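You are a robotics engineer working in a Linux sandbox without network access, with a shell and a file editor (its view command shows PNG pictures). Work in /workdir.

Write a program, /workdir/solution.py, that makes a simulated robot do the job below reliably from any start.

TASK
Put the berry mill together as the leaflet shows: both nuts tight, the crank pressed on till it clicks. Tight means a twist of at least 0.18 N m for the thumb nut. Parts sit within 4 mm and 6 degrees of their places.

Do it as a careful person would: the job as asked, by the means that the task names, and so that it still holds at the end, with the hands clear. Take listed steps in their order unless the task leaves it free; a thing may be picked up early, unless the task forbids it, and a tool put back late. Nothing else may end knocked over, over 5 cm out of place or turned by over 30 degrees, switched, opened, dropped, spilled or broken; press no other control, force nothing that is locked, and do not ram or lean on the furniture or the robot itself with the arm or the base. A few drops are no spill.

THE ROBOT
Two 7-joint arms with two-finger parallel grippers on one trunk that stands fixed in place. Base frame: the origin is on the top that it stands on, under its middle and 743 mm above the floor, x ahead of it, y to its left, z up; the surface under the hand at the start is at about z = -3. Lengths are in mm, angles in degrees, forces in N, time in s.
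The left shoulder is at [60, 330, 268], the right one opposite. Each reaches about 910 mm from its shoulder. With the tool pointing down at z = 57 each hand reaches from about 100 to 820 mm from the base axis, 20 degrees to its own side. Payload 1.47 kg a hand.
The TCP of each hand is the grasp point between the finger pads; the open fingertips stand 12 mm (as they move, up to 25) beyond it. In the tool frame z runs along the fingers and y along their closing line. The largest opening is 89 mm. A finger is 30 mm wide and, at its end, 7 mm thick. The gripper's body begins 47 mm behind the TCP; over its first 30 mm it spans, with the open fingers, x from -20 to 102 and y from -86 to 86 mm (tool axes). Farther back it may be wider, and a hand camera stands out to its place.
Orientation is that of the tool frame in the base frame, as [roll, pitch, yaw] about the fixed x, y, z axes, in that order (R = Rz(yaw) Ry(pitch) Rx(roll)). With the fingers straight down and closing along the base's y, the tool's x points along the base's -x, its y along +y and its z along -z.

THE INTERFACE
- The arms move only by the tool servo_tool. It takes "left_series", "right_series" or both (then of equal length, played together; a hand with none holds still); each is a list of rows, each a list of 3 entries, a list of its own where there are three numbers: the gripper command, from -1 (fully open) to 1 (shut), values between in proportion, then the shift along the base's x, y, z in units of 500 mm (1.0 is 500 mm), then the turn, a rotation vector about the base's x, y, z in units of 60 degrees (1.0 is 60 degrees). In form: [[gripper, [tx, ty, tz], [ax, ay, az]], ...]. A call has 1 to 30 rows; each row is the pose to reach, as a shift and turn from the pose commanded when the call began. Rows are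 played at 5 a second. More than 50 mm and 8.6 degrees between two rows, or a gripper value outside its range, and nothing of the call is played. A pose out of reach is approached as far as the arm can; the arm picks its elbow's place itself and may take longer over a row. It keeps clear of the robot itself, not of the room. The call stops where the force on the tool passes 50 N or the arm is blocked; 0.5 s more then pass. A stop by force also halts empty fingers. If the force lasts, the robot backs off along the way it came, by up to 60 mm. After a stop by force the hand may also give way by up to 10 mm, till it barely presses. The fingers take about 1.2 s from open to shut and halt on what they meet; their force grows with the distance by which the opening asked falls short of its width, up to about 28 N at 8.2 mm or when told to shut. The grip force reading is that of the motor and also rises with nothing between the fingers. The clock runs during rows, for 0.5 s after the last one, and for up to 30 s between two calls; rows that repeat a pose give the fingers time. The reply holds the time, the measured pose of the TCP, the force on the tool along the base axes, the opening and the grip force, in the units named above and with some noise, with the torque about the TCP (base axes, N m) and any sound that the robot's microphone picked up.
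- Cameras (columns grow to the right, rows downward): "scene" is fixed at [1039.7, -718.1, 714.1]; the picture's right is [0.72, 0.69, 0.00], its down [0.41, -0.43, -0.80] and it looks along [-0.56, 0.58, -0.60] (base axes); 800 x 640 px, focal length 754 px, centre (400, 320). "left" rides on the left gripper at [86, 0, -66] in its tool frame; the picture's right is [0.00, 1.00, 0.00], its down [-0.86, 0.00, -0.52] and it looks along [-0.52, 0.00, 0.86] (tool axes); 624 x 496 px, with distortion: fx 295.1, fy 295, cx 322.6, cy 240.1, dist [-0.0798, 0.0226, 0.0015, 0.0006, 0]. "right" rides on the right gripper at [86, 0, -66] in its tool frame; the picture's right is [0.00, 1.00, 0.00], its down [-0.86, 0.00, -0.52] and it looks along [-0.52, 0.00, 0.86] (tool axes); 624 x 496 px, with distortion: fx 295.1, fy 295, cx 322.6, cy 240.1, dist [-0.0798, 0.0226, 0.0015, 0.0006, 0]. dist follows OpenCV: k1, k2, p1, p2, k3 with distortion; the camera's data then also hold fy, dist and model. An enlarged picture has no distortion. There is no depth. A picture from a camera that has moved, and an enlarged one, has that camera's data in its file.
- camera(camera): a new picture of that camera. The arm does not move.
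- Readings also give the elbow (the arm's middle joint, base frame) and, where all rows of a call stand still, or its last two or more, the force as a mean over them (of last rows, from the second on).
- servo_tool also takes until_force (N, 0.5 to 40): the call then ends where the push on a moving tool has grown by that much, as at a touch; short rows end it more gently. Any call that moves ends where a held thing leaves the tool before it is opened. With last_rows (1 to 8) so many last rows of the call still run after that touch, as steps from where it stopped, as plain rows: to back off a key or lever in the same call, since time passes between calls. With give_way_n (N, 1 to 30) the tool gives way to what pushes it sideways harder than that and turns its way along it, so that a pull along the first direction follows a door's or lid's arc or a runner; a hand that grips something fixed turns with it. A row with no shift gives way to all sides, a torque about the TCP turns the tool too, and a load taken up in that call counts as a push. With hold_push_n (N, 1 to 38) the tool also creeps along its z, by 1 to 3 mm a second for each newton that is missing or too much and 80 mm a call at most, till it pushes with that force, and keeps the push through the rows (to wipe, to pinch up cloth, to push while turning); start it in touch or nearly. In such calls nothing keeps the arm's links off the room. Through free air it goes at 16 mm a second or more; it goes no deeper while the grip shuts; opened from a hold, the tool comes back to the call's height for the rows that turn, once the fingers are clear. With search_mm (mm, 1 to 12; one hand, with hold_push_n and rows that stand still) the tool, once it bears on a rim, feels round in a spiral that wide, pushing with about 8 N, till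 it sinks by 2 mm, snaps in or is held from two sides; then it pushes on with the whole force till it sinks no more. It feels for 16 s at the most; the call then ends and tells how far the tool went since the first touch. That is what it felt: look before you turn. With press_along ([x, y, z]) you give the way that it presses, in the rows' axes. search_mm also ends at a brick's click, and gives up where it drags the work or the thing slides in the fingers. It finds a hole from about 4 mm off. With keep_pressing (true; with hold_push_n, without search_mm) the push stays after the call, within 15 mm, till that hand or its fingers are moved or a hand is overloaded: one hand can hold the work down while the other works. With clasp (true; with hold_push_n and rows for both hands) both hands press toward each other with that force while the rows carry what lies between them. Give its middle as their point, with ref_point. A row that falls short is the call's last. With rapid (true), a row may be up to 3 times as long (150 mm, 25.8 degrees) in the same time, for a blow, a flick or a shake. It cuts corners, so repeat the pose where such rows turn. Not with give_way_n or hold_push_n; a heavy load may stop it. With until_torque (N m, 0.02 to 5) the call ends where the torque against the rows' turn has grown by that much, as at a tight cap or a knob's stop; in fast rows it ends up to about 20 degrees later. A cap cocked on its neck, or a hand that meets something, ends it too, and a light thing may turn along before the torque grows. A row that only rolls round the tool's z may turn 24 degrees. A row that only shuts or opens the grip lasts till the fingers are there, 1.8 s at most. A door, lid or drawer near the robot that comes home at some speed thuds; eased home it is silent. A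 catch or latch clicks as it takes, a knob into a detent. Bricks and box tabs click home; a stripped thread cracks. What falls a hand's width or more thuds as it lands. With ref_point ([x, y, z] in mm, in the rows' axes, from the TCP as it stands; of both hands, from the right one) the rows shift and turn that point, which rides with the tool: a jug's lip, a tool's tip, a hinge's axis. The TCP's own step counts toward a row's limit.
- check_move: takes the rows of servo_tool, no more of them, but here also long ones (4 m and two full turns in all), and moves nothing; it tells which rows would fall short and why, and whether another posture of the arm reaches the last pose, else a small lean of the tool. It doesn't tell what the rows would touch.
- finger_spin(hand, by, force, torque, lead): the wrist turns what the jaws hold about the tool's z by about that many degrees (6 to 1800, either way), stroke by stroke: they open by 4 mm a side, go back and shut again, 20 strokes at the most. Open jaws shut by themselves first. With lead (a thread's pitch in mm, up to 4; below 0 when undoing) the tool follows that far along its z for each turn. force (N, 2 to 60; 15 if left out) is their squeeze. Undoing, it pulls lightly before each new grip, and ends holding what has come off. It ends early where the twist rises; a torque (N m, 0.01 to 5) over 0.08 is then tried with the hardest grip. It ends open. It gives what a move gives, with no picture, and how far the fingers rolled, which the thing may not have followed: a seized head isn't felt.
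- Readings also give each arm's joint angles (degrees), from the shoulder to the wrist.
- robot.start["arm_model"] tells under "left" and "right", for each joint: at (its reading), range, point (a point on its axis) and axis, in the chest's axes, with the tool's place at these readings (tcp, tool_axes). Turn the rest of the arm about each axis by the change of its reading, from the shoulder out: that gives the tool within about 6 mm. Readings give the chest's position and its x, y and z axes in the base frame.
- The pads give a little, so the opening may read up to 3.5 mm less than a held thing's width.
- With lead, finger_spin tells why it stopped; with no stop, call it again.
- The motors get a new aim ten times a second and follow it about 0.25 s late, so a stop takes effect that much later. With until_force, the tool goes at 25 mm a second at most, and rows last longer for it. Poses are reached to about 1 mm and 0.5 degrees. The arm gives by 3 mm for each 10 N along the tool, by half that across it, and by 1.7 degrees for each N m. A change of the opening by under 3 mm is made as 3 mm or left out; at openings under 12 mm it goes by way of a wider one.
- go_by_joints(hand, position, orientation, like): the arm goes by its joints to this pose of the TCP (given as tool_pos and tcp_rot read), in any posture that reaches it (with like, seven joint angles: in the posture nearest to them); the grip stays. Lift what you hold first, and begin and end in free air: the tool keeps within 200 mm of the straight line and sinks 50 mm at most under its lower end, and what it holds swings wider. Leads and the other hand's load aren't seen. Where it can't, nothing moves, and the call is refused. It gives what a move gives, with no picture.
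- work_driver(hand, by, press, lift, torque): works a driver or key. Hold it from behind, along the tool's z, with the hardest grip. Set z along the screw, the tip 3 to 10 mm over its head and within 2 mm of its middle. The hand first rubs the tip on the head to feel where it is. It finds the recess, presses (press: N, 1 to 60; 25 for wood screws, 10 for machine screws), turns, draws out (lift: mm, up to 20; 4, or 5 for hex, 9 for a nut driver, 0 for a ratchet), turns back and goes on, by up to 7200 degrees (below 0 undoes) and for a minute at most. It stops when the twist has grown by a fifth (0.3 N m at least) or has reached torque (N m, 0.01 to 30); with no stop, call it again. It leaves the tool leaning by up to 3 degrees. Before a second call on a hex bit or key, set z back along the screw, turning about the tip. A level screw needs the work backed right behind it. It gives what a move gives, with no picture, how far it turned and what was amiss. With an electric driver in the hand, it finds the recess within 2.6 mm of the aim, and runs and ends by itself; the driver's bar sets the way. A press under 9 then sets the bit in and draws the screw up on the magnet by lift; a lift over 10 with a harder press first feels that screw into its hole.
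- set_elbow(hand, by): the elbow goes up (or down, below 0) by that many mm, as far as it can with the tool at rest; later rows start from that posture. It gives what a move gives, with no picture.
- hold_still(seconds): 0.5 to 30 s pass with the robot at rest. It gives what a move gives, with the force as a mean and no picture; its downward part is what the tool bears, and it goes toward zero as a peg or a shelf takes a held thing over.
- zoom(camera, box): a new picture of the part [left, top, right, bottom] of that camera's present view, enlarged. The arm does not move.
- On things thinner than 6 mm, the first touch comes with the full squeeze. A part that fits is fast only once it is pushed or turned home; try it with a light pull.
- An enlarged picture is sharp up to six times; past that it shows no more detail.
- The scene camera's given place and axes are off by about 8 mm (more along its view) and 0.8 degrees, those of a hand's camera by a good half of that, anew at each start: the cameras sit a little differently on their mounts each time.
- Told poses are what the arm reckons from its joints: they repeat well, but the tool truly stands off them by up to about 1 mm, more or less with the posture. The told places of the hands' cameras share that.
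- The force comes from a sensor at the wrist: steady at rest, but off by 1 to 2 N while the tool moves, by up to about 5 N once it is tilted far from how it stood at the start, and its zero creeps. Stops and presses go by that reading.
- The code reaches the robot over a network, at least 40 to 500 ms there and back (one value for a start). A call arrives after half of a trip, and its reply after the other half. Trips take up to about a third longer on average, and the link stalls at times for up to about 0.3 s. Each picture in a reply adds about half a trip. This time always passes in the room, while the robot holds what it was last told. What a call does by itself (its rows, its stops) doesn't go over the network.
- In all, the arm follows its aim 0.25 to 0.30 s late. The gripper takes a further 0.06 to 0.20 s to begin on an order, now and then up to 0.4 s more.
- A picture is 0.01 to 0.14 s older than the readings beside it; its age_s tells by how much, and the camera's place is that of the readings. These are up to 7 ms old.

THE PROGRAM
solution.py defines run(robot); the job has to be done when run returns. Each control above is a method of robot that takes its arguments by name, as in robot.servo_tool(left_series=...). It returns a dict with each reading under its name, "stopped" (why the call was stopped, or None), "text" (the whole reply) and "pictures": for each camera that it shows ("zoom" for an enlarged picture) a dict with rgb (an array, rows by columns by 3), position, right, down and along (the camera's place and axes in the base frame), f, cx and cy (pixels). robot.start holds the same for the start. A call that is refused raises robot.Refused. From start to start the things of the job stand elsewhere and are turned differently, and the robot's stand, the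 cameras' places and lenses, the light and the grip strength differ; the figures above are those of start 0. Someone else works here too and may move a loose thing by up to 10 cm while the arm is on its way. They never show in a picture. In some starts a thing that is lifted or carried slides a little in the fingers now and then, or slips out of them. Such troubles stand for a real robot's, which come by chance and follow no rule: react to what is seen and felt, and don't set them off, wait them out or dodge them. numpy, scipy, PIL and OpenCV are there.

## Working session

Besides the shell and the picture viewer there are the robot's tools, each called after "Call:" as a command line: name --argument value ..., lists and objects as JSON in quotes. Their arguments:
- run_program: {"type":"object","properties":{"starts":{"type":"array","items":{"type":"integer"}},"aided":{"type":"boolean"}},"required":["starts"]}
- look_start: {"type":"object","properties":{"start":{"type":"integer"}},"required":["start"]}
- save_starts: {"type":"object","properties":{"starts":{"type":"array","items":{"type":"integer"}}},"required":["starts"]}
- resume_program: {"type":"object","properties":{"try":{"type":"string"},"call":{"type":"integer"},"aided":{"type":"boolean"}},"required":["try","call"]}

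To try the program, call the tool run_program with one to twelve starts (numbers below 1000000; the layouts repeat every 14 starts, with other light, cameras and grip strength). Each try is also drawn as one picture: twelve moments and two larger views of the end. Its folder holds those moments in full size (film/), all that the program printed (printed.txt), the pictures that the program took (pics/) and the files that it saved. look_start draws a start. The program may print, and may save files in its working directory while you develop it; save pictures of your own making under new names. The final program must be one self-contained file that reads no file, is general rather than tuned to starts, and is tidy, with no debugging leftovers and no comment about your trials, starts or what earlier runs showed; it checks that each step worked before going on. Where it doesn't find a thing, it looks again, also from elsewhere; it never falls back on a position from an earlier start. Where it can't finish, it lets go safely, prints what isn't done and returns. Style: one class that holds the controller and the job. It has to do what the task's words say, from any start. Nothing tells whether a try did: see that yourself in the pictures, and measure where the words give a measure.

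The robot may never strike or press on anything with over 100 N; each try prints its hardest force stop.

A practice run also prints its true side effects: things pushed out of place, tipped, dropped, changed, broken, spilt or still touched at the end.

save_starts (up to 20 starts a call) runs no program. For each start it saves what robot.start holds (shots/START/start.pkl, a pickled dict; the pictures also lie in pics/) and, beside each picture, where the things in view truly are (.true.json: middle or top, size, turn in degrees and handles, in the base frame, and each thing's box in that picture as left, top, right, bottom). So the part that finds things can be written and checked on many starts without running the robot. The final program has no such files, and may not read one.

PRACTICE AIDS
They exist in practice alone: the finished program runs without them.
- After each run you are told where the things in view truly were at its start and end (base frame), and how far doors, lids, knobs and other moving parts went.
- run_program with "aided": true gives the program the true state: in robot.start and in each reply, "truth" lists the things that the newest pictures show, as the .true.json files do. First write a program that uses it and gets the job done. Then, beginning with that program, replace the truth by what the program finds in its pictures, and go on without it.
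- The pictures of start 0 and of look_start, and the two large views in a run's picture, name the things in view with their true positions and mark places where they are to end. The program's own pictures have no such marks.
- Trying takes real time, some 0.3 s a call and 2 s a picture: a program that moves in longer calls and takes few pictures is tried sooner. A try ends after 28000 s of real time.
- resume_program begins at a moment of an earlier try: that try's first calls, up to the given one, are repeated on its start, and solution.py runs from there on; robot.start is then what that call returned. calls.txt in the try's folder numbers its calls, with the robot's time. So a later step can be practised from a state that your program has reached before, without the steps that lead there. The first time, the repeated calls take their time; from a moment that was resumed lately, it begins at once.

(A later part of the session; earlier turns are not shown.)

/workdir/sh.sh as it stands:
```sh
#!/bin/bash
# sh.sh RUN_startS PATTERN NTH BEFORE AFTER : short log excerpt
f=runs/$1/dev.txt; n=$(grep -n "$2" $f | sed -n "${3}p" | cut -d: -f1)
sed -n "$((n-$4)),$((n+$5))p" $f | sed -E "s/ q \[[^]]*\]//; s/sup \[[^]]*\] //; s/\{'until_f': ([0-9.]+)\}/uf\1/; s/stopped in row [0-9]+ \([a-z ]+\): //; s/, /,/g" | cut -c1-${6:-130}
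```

Call:
run_program --starts '[3032,3034,3035,3037,3049,3051]' --aided true

```text
start 3032: the program ran to its end; ended at 1108 s after 486 calls; force stops 0; side effects: none; picture: runs/055_start3032/film.png
truly, at the start (base frame, mm): mill frame middle [491.0, -247.0, 66.0], turned 8.0 degrees; juice pan middle [603.0, -43.0, 15.0], turned 129.0 degrees; long-shafted roller middle [277.0, -122.0, 24.0], turned -84.0 degrees; short-shafted roller middle [255.0, -56.0, 24.0], turned -84.0 degrees; bearing cap middle [412.0, -42.0, 12.0], turned -56.0 degrees; bearing cap middle [189.0, 75.0, 12.0], turned 18.0 degrees; wooden hopper middle [912.0, -210.0, 41.0], turned -112.0 degrees; thumb nut middle [329.0, -276.0, 6.0], turned -137.0 degrees; thumb nut middle [540.0, 95.0, 6.0], turned 21.0 degrees; crank middle [851.0, -69.0, 9.0], turned -6.0 degrees; roller cradle middle [259.0, -91.0, 8.0], turned 6.0 degrees
truly, at the end (base frame, mm): mill frame middle [485.0, -249.0, 66.0], turned 7.0 degrees; juice pan middle [487.0, -265.0, 29.0], turned 7.0 degrees; long-shafted roller middle [500.0, -267.0, 93.0], turned -83.0 degrees; short-shafted roller middle [484.0, -230.0, 93.0], turned -83.0 degrees; bearing cap middle [428.0, -256.0, 113.0], turned 7.0 degrees; bearing cap middle [543.0, -242.0, 113.0], turned -173.0 degrees; wooden hopper middle [485.0, -249.0, 136.0], turned -173.0 degrees; thumb nut middle [543.0, -242.0, 133.0], turned 8.0 degrees; thumb nut middle [427.0, -256.0, 133.0], turned 172.0 degrees; crank middle [605.0, -254.0, 63.0], turned -114.0 degrees

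start 3034: the program ran to its end; ended at 1182 s after 524 calls; force stops 0; side effects: none; picture: runs/055_start3034/film.png
truly, at the start (base frame, mm): mill frame middle [149.0, 70.0, 62.0], turned 106.0 degrees; juice pan middle [369.0, -387.0, 13.0], turned -92.0 degrees; long-shafted roller middle [198.0, 307.0, 21.0], turned -163.0 degrees; short-shafted roller middle [258.0, 341.0, 21.0], turned -163.0 degrees; bearing cap middle [379.0, 247.0, 9.0], turned -2.0 degrees; bearing cap middle [448.0, 198.0, 9.0], turned -134.0 degrees; wooden hopper middle [474.0, 23.0, 38.0], turned -51.0 degrees; thumb nut middle [524.0, 258.0, 4.0], turned -58.0 degrees; thumb nut middle [379.0, 579.0, 4.0], turned 138.0 degrees; crank middle [402.0, -217.0, 7.0], turned -107.0 degrees; roller cradle middle [224.0, 330.0, 6.0], turned -73.0 degrees; leaflet middle [682.0, 114.0, 124.0], turned -83.0 degrees
truly, at the end (base frame, mm): mill frame middle [149.0, 74.0, 62.0], turned 105.0 degrees; juice pan middle [164.0, 78.0, 27.0], turned 105.0 degrees; short-shafted roller middle [131.0, 69.0, 89.0], turned -165.0 degrees; bearing cap middle [134.0, 128.0, 108.0], turned -75.0 degrees; bearing cap middle [164.0, 19.0, 108.0], turned 103.0 degrees; wooden hopper middle [148.0, 74.0, 131.0], turned -75.0 degrees; thumb nut middle [133.0, 129.0, 128.0], turned 174.0 degrees; thumb nut middle [164.0, 19.0, 128.0], turned 15.0 degrees; crank middle [98.0, 216.0, 7.0], turned 107.0 degrees; roller cradle middle [224.0, 330.0, 6.0], turned -73.0 degrees

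start 3035: the program ran to its end; ended at 1195 s after 538 calls; force stops 0; side effects: none; picture: runs/055_start3035/film.png
truly, at the start (base frame, mm): mill frame middle [522.0, -68.0, 65.0], turned 170.0 degrees; juice pan middle [556.0, -292.0, 16.0], turned 22.0 degrees; long-shafted roller middle [220.0, -71.0, 25.0], turned -101.0 degrees; short-shafted roller middle [219.0, -3.0, 25.0], turned -101.0 degrees; bearing cap middle [129.0, 129.0, 12.0], turned 151.0 degrees; bearing cap middle [260.0, 133.0, 12.0], turned 110.0 degrees; wooden hopper middle [845.0, -254.0, 41.0], turned 143.0 degrees; thumb nut middle [506.0, 92.0, 7.0], turned -141.0 degrees; thumb nut middle [309.0, -235.0, 7.0], turned -121.0 degrees; crank middle [730.0, -113.0, 10.0], turned 17.0 degrees; leaflet middle [536.0, 246.0, 130.0], turned -21.0 degrees; roller cradle middle [213.0, -38.0, 9.0], turned -11.0 degrees
truly, at the end (base frame, mm): mill frame middle [531.0, -67.0, 65.0], turned 171.0 degrees; juice pan middle [533.0, -50.0, 30.0], turned 171.0 degrees; long-shafted roller middle [522.0, -45.0, 92.0], turned 81.0 degrees; short-shafted roller middle [527.0, -86.0, 92.0], turned -99.0 degrees; bearing cap middle [475.0, -58.0, 111.0], turned -9.0 degrees; bearing cap middle [588.0, -75.0, 111.0], turned 171.0 degrees; wooden hopper middle [532.0, -66.0, 134.0], turned 171.0 degrees; thumb nut middle [588.0, -76.0, 131.0], turned -154.0 degrees; thumb nut middle [474.0, -58.0, 131.0], turned -119.0 degrees; crank middle [420.0, -29.0, 63.0], turned 74.0 degrees

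start 3037: the program ran to its end; ended at 1086 s after 463 calls; force stops 0; side effects: none; picture: runs/055_start3037/film.png
truly, at the start (base frame, mm): mill frame middle [502.0, -193.0, 62.0], turned 142.0 degrees; juice pan middle [733.0, -144.0, 9.0], turned -28.0 degrees; long-shafted roller middle [174.0, -41.0, 18.0], turned -134.0 degrees; short-shafted roller middle [213.0, 22.0, 18.0], turned -134.0 degrees; bearing cap middle [444.0, 21.0, 5.0], turned -66.0 degrees; bearing cap middle [132.0, 190.0, 5.0], turned 105.0 degrees; wooden hopper middle [913.0, -158.0, 36.0], turned -163.0 degrees; thumb nut middle [592.0, 73.0, -1.0], turned -53.0 degrees; thumb nut middle [366.0, 7.0, -1.0], turned 44.0 degrees; crank middle [722.0, 21.0, 2.0], turned 1.0 degrees; leaflet middle [559.0, 248.0, 120.0], turned -18.0 degrees; roller cradle middle [187.0, -6.0, 1.0], turned -44.0 degrees
truly, at the end (base frame, mm): mill frame middle [502.0, -194.0, 62.0], turned 142.0 degrees; juice pan middle [513.0, -179.0, 24.0], turned 143.0 degrees; long-shafted roller middle [505.0, -169.0, 91.0], turned 52.0 degrees; short-shafted roller middle [490.0, -211.0, 91.0], turned 52.0 degrees; bearing cap middle [551.0, -232.0, 111.0], turned -38.0 degrees; bearing cap middle [453.0, -155.0, 111.0], turned 142.0 degrees; wooden hopper middle [503.0, -193.0, 136.0], turned 142.0 degrees; thumb nut middle [453.0, -156.0, 133.0], turned -44.0 degrees; thumb nut middle [551.0, -231.0, 133.0], turned 32.0 degrees; crank middle [416.0, -101.0, 59.0], turned -126.0 degrees

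start 3049: the program ran to its end; ended at 1210 s after 470 calls; force stops 0; side effects: none; picture: runs/055_start3049/film.png
truly, at the start (base frame, mm): mill frame middle [522.0, -68.0, 65.0], turned 170.0 degrees; juice pan middle [556.0, -291.0, 16.0], turned 22.0 degrees; long-shafted roller middle [220.0, -71.0, 25.0], turned -101.0 degrees; short-shafted roller middle [219.0, -3.0, 25.0], turned -101.0 degrees; bearing cap middle [129.0, 129.0, 12.0], turned 151.0 degrees; bearing cap middle [260.0, 133.0, 12.0], turned 110.0 degrees; wooden hopper middle [845.0, -253.0, 41.0], turned 143.0 degrees; thumb nut middle [506.0, 92.0, 7.0], turned -141.0 degrees; thumb nut middle [310.0, -235.0, 7.0], turned -121.0 degrees; crank middle [730.0, -113.0, 10.0], turned 17.0 degrees; leaflet middle [536.0, 246.0, 130.0], turned -21.0 degrees; roller cradle middle [213.0, -38.0, 9.0], turned -11.0 degrees
truly, at the end (base frame, mm): mill frame middle [528.0, -67.0, 65.0], turned 170.0 degrees; juice pan middle [531.0, -50.0, 30.0], turned 170.0 degrees; long-shafted roller middle [519.0, -45.0, 92.0], turned 80.0 degrees; short-shafted roller middle [524.0, -86.0, 92.0], turned -100.0 degrees; bearing cap middle [472.0, -56.0, 111.0], turned 170.0 degrees; bearing cap middle [585.0, -77.0, 111.0], turned 169.0 degrees; wooden hopper middle [528.0, -66.0, 134.0], turned 170.0 degrees; thumb nut middle [584.0, -77.0, 131.0], turned -147.0 degrees; thumb nut middle [471.0, -56.0, 131.0], turned -66.0 degrees; crank middle [417.0, -27.0, 63.0], turned 79.0 degrees

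start 3051: the program ran to its end; ended at 1205 s after 556 calls; force stops 0; side effects: none; picture: runs/055_start3051/film.png
truly, at the start (base frame, mm): mill frame middle [502.0, -193.0, 62.0], turned 142.0 degrees; juice pan middle [733.0, -144.0, 9.0], turned -28.0 degrees; long-shafted roller middle [174.0, -41.0, 18.0], turned -134.0 degrees; short-shafted roller middle [213.0, 22.0, 18.0], turned -134.0 degrees; bearing cap middle [444.0, 21.0, 5.0], turned -66.0 degrees; bearing cap middle [132.0, 190.0, 5.0], turned 105.0 degrees; wooden hopper middle [913.0, -158.0, 36.0], turned -163.0 degrees; thumb nut middle [592.0, 73.0, -1.0], turned -53.0 degrees; thumb nut middle [366.0, 7.0, -1.0], turned 44.0 degrees; crank middle [722.0, 21.0, 2.0], turned 1.0 degrees; leaflet middle [559.0, 248.0, 120.0], turned -18.0 degrees; roller cradle middle [187.0, -6.0, 1.0], turned -44.0 degrees
truly, at the end (base frame, mm): mill frame middle [505.0, -197.0, 62.0], turned 142.0 degrees; juice pan middle [516.0, -183.0, 24.0], turned 141.0 degrees; long-shafted roller middle [508.0, -173.0, 91.0], turned 52.0 degrees; short-shafted roller middle [493.0, -214.0, 91.0], turned -128.0 degrees; bearing cap middle [553.0, -236.0, 111.0], turned -38.0 degrees; bearing cap middle [456.0, -158.0, 111.0], turned 142.0 degrees; wooden hopper middle [505.0, -197.0, 136.0], turned 141.0 degrees; thumb nut middle [553.0, -235.0, 133.0], turned -77.0 degrees; thumb nut middle [456.0, -159.0, 133.0], turned -9.0 degrees; crank middle [420.0, -103.0, 59.0], turned -127.0 degrees
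```

```bash
cd /workdir && for d in runs/055_*; do echo "== $d"; grep -h "Trouble\|Giving\|Not done" $d/dev.txt | uniq -c | cut -c5-110; done; ./sh.sh 055_start3034 "== fit crank" 1 0 62 135
```

```text
== runs/055_start3032
  1 Trouble: the nut has slipped out of the fingers.
  1 Trouble: the crank has slipped out of the fingers.
  1 Trouble: the crank has not clicked.
== runs/055_start3034
  1 Trouble: the long roller has been moved.
  1 Trouble: the crank has slipped out of the fingers.
 13 Trouble: no hand finds a free way to the work.
  1 Giving up: a step keeps failing.
  1 Not done: fitting the crank.
== runs/055_start3035
  1 Trouble: the cap has slipped out of the fingers.
  2 Trouble: the crank has not clicked.
== runs/055_start3037
  1 Trouble: the crank has not clicked.
== runs/055_start3049
  1 Trouble: the open fingers do not get round the cap.
  1 Trouble: the crank has not clicked.
== runs/055_start3051
  2 Trouble: the pan has slipped out of the fingers.
  1 Trouble: the cap is not where it was.
  1 Trouble: the nut has slipped out of the fingers.
  1 Trouble: the crank has not clicked.
== fit crank | call 407 t 1046.8 real 1502 sim 1432 cpu 63 MB 366
 . 408 servo   l [157.5,37.3,230.2] F [-0.2,-1.1,0.0] w 45.6  
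 . 409 go_by   l [390.3,-244.8,144.7] F [-0.3,-0.9,0.1] w 45.6  
begin left cost 6.7 open 46 z [-0. -0. -1.]
neigh #107 [0.96]
sight #108 crank ok moved 0.5 0.1 agr [0.97 1.  ] err [ 0.5 -0.9 -1.4] yaw 0.5 tilt 90
 . 412 servo   l [389.3,-244.1,85.3] F [-0.2,-0.8,-0.1] w 45.6  
sight #109 crank ok moved 0.5 0.1 agr [0.97 1.  ] err [ 1.  -0.9 -1.4] yaw 0.4 tilt 90
 . 414 servo uf8  l [389.6,-244.1,25.8] F [-0.4,-0.6,0.1] w 45.6  
sight #110 crank ok moved 1.0 0.6 agr [0.98 1.  ] err [ 0.3 -0.8 -1.5] yaw 1.0 tilt 90
 . 416 servo   l [390.0,-243.8,25.8] F [0.0,-0.9,0.2] w 20.1  
 . 417 servo uf9  l [390.1,-243.9,45.7] F [0.0,-0.8,-0.6] w 20.1  
 . 418 servo   l [390.3,-244.3,145.7] F [-0.1,-1.1,-0.4] w 20.1  
check_hold #111 crank ok moved 2.6 1.8 agr [0.9  0.98] err [ 0.4 -0.4 -1.7] yaw 0.8 tilt 90
 . 420 go_by   l [274.2,-83.1,487.7] F [-0.4,-0.8,-0.1] w 20.1 DEV9 
 . 421 go_by   l [210.9,244.8,591.4] F [-0.4,-0.8,0.0] w 20.1  
 . 422 go_by   l [-106.9,268.3,383.6] F [-1.5,-0.3,0.1] w 20.1  
 . 423 go_by   l [74.1,233.6,104.8] F [-3.3,-4.7,8.7] w 20.5  
begin left cost 6.5 open 25 z [ 0.84  0.2  -0.51]
sight #112 frame ok moved 2.4 0.2 agr [0.9  0.18] err [ 1.7  0.2 -1.4] yaw 0.3 tilt 0
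check_hold #113 crank ok moved 9.0 7.0 agr [0.88 0.97] err [ 1.6  0.1 -1.5] yaw 5.8 tilt 87
 . 426 servo  STOP l [79.1,229.6,62.6] F [-1.1,0.5,1.9] w 0.0  ['the held thing left the tool']
Trouble: the crank has slipped out of the fingers.
 . 427 servo   l [75.9,234.7,91.9] F [-1.7,0.3,1.2] w 0.0  
SHORT FAIL left [12.7  0.6] [ 75. 237. 104.]
close #114 crank [(0.79,0),(0.15,0)] err [ 1.9  0.7 -1.3] yaw -0.5 tilt 90
 . 433 go_by   l [9.2,214.5,329.5] F [-0.5,-0.2,0.9] w 0.0  
 . 434 go_by   l [169.3,177.0,188.2] F [-0.4,-1.0,0.1] w 0.0  
examine #115 crank 0.74 err [ 1.4  0.3 -0.9] yaw -0.3 tilt 90 up [ 0. -1. -0.] bottom 0.5
Trouble: no hand finds a free way to the work.
 . 440 go_by   l [167.5,177.3,188.0] F [-0.4,-1.3,-0.2] w 0.0  
close #116 crank [(0.7,0),(0.19,0)] err [ 1.   0.3 -1.5] yaw -0.4 tilt 90
 . 442 go_by   l [206.5,278.8,160.8] F [-0.6,-1.3,-0.6] w 0.0  
examine #117 crank 0.73 err [ 0.6  0.3 -1.3] yaw -0.5 tilt 90 up [-0. -1. -0.] bottom 0.1
Trouble: no hand finds a free way to the work.
 . 447 go_by   l [166.8,176.5,187.4] F [-0.5,-0.6,-0.2] w 0.0  
close #118 crank [(0.71,0),(0.19,0)] err [ 0.8  0.2 -1.5] yaw -0.3 tilt 90
 . 449 go_by   l [205.5,278.3,160.6] F [-0.8,-1.8,-0.2] w 0.0  
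examine #119 crank 0.74 err [ 0.4  0.3 -1.4] yaw -0.5 tilt 90 up [-0. -1. -0.] bottom 0.1
Trouble: no hand finds a free way to the work.
 . 454 go_by   l [167.6,175.8,187.6] F [-0.4,-0.7,-0.1] w 0.0  
close #120 crank [(0.7,0),(0.19,0)] err [ 0.8  0.3 -1.5] yaw -0.4 tilt 90
 . 456 go_by   l [205.7,278.1,160.7] F [-0.4,-1.2,-0.4] w 0.0  
examine #121 crank 0.74 err [ 0.5  0.2 -1.4] yaw -0.5 tilt 90 up [-0. -1.  0.] bottom 0.1
Trouble: no hand finds a free way to the work.
 . 461 go_by   l [167.3,175.7,187.4] F [0.0,-0.8,0.2] w 0.0  
close #122 crank [(0.67,0),(0.21,0)] err [ 1.   0.1 -1.5] yaw -0.4 tilt 90
 . 463 go_by   l [205.7,277.9,161.0] F [-0.4,-1.2,-0.3] w 0.0  
examine #123 crank 0.74 err [ 0.5  0.1 -1.3] yaw -0.6 tilt 90 up [-0. -1. -0.] bottom 0.2
Trouble: no hand finds a free way to the work.
 . 468 go_by   l [167.1,176.0,187.6] F [0.0,-0.8,0.3] w 0.0  
close #124 crank [(0.71,0),(0.22,0)] err [ 1.   0.2 -1.5] yaw -0.3 tilt 90
 . 470 go_by   l [205.5,277.9,160.9] F [-0.5,-0.9,-0.8] w 0.0  
examine #125 crank 0.75 err [ 0.6  0.2 -1.3] yaw -0.5 tilt 90 up [-0. -1. -0.] bottom 0.1
Trouble: no hand finds a free way to the work.
 . 475 go_by   l [167.1,175.7,187.5] F [0.0,-0.8,-0.1] w 0.0  
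close #126 crank [(0.68,0),(0.2,0)] err [ 1.1  0.  -1.6] yaw -0.5 tilt 90
 . 477 go_by   l [205.9,278.4,160.9] F [0.0,-1.3,-0.5] w 0.0  
examine #127 crank 0.70 err [ 0.8  0.2 -1.5] yaw -0.5 tilt 90 up [-0. -1. -0.] bottom 0.0
Trouble: no hand finds a free way to the work.
 . 482 go_by   l [167.1,176.5,188.4] F [-0.1,-0.8,0.2] w 0.0  
close #128 crank [(0.71,0),(0.2,0)] err [ 0.9  0.1 -1.5] yaw -0.3 tilt 90
 . 484 go_by   l [205.8,278.3,161.1] F [-0.2,-1.2,-0.3] w 0.0  
```

```bash
cd /workdir && for d in runs/03[7-9]* runs/0[45]*; do s=${d##*start}; if [ -f $d/dev.txt ] && [ $((s%14)) = 10 ]; then echo $d; sed -n '/== fit crank/,/== press/p' $d/dev.txt | grep "^begin\|Trouble" | head -6 | cut -c1-80; fi; done; sed -n '/what is in the way/,/def glide/p' src/g_motion.py; sed -n '/def set_grip/,$p' src/g_motion.py
```

```text
runs/039_start206
begin left cost 6.7 open 46 z [-0. -0. -1.]
begin left cost 6.1 open 25 z [ 0.83  0.21 -0.51]
Trouble: the crank does not go into its seat.
begin left cost 0.0 open 25 z [ 0.07  0.02 -1.  ]
begin left cost 7.0 open 46 z [-0.  0. -1.]
begin left cost 6.1 open 25 z [ 0.83  0.21 -0.51]
runs/042_start2810
begin left cost 6.8 open 46 z [-0.  0. -1.]
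Trouble: the crank has slipped out of the fingers.
begin left cost 2.2 open 46 z [ 0.11 -0.23 -0.97]
begin left cost 1.8 open 25 z [-0.73  0.09 -0.68]
Trouble: the crank does not go into its seat.
begin left cost 5.6 open 25 z [ 0.22  0.13 -0.97]
runs/055_start3034
begin left cost 6.7 open 46 z [-0. -0. -1.]
begin left cost 6.5 open 25 z [ 0.84  0.2  -0.51]
Trouble: the crank has slipped out of the fingers.
Trouble: no hand finds a free way to the work.
Trouble: no hand finds a free way to the work.
Trouble: no hand finds a free way to the work.
    # -------------------------------------------------- what is in the way

    def bodies(self, *without):
        """The room and the things in it, but for those named and those in the hands."""
        return self.room + solid(thing for thing in self.things if thing not in (*without, *self.load.values()))

    def scenery(self, *without):
        """What may hide something in a picture."""
        return self.room[1:] + solid(thing for thing in self.things if thing not in without and not thing.lost)

    def mill(self):
        """The frame and the parts that sit in it."""
        return [thing for thing in self.things if thing.seat is not None]

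    def loose(self):
        return [thing for thing in self.things if thing.seat is None and thing.kind.seats]

    def gear(self, hand):
        """The gripper and what it holds, as balls in the tool frame."""
        balls, load = hand_balls(self.width(hand)), self.load[hand]
        if load:
            points = apply(load.hold, skin(load.shape))
            balls = np.vstack([balls, np.c_[points, np.full(len(points), 2.0)]])
        return balls

    def figure(self, hand, joints=None, loaded=True):
        """An arm with its column and gripper, as balls in the base frame."""
        frames = link_frames(hand, self.joints(hand) if joints is None else joints)
        gear = self.gear(hand) if loaded else hand_balls(self.width(hand))
        tool = self.tool(hand)[None] if joints is None else tool_of(*frames)
        return np.vstack([column(hand), np.c_[arm_centres(hand, *frames)[0], ARM_BALLS[:, 3]],
                          np.c_[carried(tool, gear)[0], gear[:, 3]]])

    def arm_gaps(self, hand, joints, bodies, partner, gear=None):
        """For each posture, how much room the arm has to spare; with `gear`, the gripper too."""
        frames = link_frames(hand, joints)
        arm, radii = arm_centres(hand, *frames), ARM_BALLS[:, 3]
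        balls = hand_balls(WIDEST) if gear is None else gear
        ends, own, fore = carried(tool_of(*frames), balls), column(hand), ARM_LINKS >= 3
        gaps = [body_gaps(arm[:, ARM_LINKS > 0], radii[ARM_LINKS > 0], bodies) - ARM_MARGIN,
                ball_gaps(arm, radii, partner[:, :3], partner[:, 3]) - ARM_MARGIN,
                ball_gaps(ends, balls[:, 3], partner[:, :3], partner[:, 3]) - ARM_MARGIN,
                ball_gaps(ends, balls[:, 3], own[:, :3], own[:, 3]) - ARM_MARGIN,
                ball_gaps(arm[:, fore], radii[fore], own[:, :3], own[:, 3]) - ARM_MARGIN,
                ball_gaps(ends, balls[:, 3], arm[:, ARM_LINKS < 4], radii[ARM_LINKS < 4]) - ARM_MARGIN,
                ball_gaps(arm[:, ARM_LINKS > 3], radii[ARM_LINKS > 3],
                          arm[:, ARM_LINKS < 2], radii[ARM_LINKS < 2]) - ARM_MARGIN]
        if gear is not None:
            gaps.append(body_gaps(ends, balls[:, 3], bodies))
        return np.min(gaps, axis=0)

    def postures(self, hand, chains, bodies, partner=None):
        """For chains of tool poses (n, steps, 4, 4): costs (inf where none fits) and the postures along them."""
        partner = self.figure(other(hand), self.rest.get(other(hand))) if partner is None else partner
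        tools = np.repeat(chains, len(SWIVELS), axis=0)
        found, costs = np.zeros((*tools.shape[:2], 7)), np.zeros(len(tools))
        alive = np.arange(len(tools))
        joints = seed_postures(hand, chains[:, 0], SWIVELS) if len(tools) else None
        for step in range(tools.shape[1]):
            if len(alive):
                joints, solved = solve_joints(hand, tools[alive, step], joints, wrap_wrist=step == 0)
                alive, joints = alive[solved], joints[solved]
            if len(alive):
                gaps = self.arm_gaps(hand, joints, bodies, partner)
                costs[alive] = np.maximum(costs[alive], awkwardness(joints) + 2 * np.clip(1 - gaps / 28, 0, 1))
                found[alive, step] = joints
                alive, joints = alive[gaps > 0], joints[gaps > 0]
        costs = np.where(np.isin(np.arange(len(tools)), alive), costs, np.inf).reshape(-1, len(SWIVELS))
        best = np.arange(len(chains)) * len(SWIVELS) + costs.argmin(1)
        return costs.min(1), found[best]

    # ------------------------------------------------------------ moving

    def glide(self, hand, *poses, speed=120.0, wait=1, **options):
    def set_grip(self, hand, opening):
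        if abs(opening - self.opening[hand]) > 0.5:
            self.opening[hand] = float(np.clip(opening, 0, WIDEST))
            self.glide(hand, self.aim[hand], wait=3 + int(abs(self.width(hand) - opening) / 14))

    def route(self, hand, goal):
        """Postures by which the arm gets to the goal posture through free air, or None."""
        start, bodies, gear = self.joints(hand), self.bodies(), self.gear(hand)
        partner = self.figure(other(hand))
        ends = np.array([start, goal])
        need = np.minimum(self.arm_gaps(hand, ends, bodies, partner, gear) - 2, 22)
        upright = forward(hand, ends)[:, 2, 2].max() + (0.2 if self.load[hand] else 1.0)
        floor = min(self.floor, lowest(forward(hand, ends), gear).min()) - 8

        def free(joints):
            aside = np.linalg.norm((joints[:, None] - ends) * JOINT_WEIGHTS, axis=2)
            wanted = np.minimum((need + 1.5 * aside).min(1), np.maximum(need.min(), 0) + 22).clip(None, 22)
            tools = forward(hand, joints)
            return ((self.arm_gaps(hand, joints, bodies, partner, gear) >= np.minimum(wanted, eager))
                    & (tools[:, 2, 2] <= upright) & (lowest(tools, gear) > floor))

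        for count, spread, links, eager in ((0, 0, 0, 22), (50, 14, 0, 22), (120, 25, 5, 12), (300, 45, 8, 4)):
            between = start + self.random.uniform(-0.1, 1.1, (count, 1)).clip(0, 1) * (goal - start)
            between += self.random.normal(0, spread, (count, 7)) * (1, 0.7, 0.7, 0.7, 0.4, 0.5, 1)
            between += self.random.uniform(0, 35, (count, 2)) @ [(0, -1, 0, 0, 0, 1, 0), (0, 0, 0, -1, 0, 1, 0)]
            between = np.vstack([between.clip(LOWEST, HIGHEST), escapes(hand, ends, count // 5, self.random)])
            path = shortest_path(np.vstack([ends, between[free(between)]]) if count else ends, links, free)
            if path is not None:
                return path if len(path) < 4 else shortest_path(np.vstack([ends, path[1:-1]]), len(path), free)
        return None

    def swing(self, hand, goal):
        """One joint move. Where the robot will not make it, the tool is led along the same way."""
        tool = forward(hand, goal)[0]
        angles = Rotation.from_matrix(tool[:3, :3]).as_euler("xyz", degrees=True)
        try:
            stopped = self.call("go_by_joints", hand=hand, position=tool[:3, 3].tolist(),
                                orientation=angles.tolist(), like=goal.tolist())["stopped"]
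            self.aim[hand] = self.tool(hand)
        except self.robot.Refused:
            stopped = self.glide(hand, *forward(hand, np.linspace(self.joints(hand), goal, 7)[1:]), speed=180)
        if stopped:
            reached = self.toward_wall(self.figure(hand))
            if "leant on" in self.now["text"] and reached > -45:
                self.set_wall(reached - 3)
            raise RuntimeError(f"the {hand} arm was stopped on its way")

    def travel(self, hand, goal, needed=True):
        """Brings the arm to a posture through free air; tells whether there is a way, unless one is needed."""
        self.withdraw(hand)
        for _ in range(3):
            path = self.route(hand, goal)
            if path is None:
                break
            for posture in (end for start, stop in zip(path, path[1:]) for end in legs(hand, start, stop)):
                self.swing(hand, posture)
                if np.abs(self.joints(hand) - posture).max() > 12:
                    break
            else:
                return True
        there = max(apart(self.tool(hand), forward(hand, goal)[0])) < 5
        if needed and not there:
            raise RuntimeError(f"the {hand} arm finds no free way")
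        return there

    def choose_rest(self, hand):
        """A folded posture in which the arm leaves the table to the other one."""
        folds = np.array([(heading, lift, 0, elbow, 0, 180 - elbow - lift, 0) for heading in range(-100, 91, 10)
                          for lift, elbow in ((-50, 150), (-50, 125), (-30, 100), (-20, 80), (-5, 60))], float)
        gaps = self.arm_gaps(hand, folds, self.bodies(), column(other(hand)), hand_balls(WIDEST))
        inward, low = np.clip(folds[:, 0] / 60 + 0.6, 0, 1), np.maximum(620 - forward(hand, folds)[:, 2, 3], 0)
        worth = np.minimum(gaps, 22) - np.abs(folds[:, 0] + 70) / 30 + folds[:, 3] / 20 - inward * low / 30
        worth += np.minimum(-apply(inverse(self.wall), forward(hand, folds)[:, :3, 3])[:, 1], 220) / 15
        self.rest[hand] = folds[worth.argmax()]

    def parked(self, hand):
        return np.abs(self.joints(hand) - self.rest[hand]).max() < 8

    def make_way_for(self, hand):
        """Parks the other arm."""
        if not self.parked(other(hand)):
            self.travel(other(hand), self.rest[other(hand)])

    def withdraw(self, hand):
        """Leads the tool back into free air by the way that was noted when it went in."""
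        poses, self.way_out[hand] = self.way_out[hand], self.way_out[hand][-1:]
        if poses:
            self.glide(hand, *poses, speed=80)
        self.way_out[hand] = []

    def begin(self, ways, alone=True):
        """Brings a hand to the start of the first of the ways that it can get to; returns that way."""
        barred = []
        for way in ways:
            if len(barred) < 5 and all(np.abs(way.joints[0] - each).max() > 25 for each in barred):
                if alone:
                    self.make_way_for(way.hand)
                self.withdraw(way.hand)
                if not self.load[way.hand]:
                    self.set_grip(way.hand, way.opening)
                if self.travel(way.hand, way.joints[0], needed=False):
                    return way
                barred.append(way.joints[0])
        raise RuntimeError("no hand finds a free way to the work")
```

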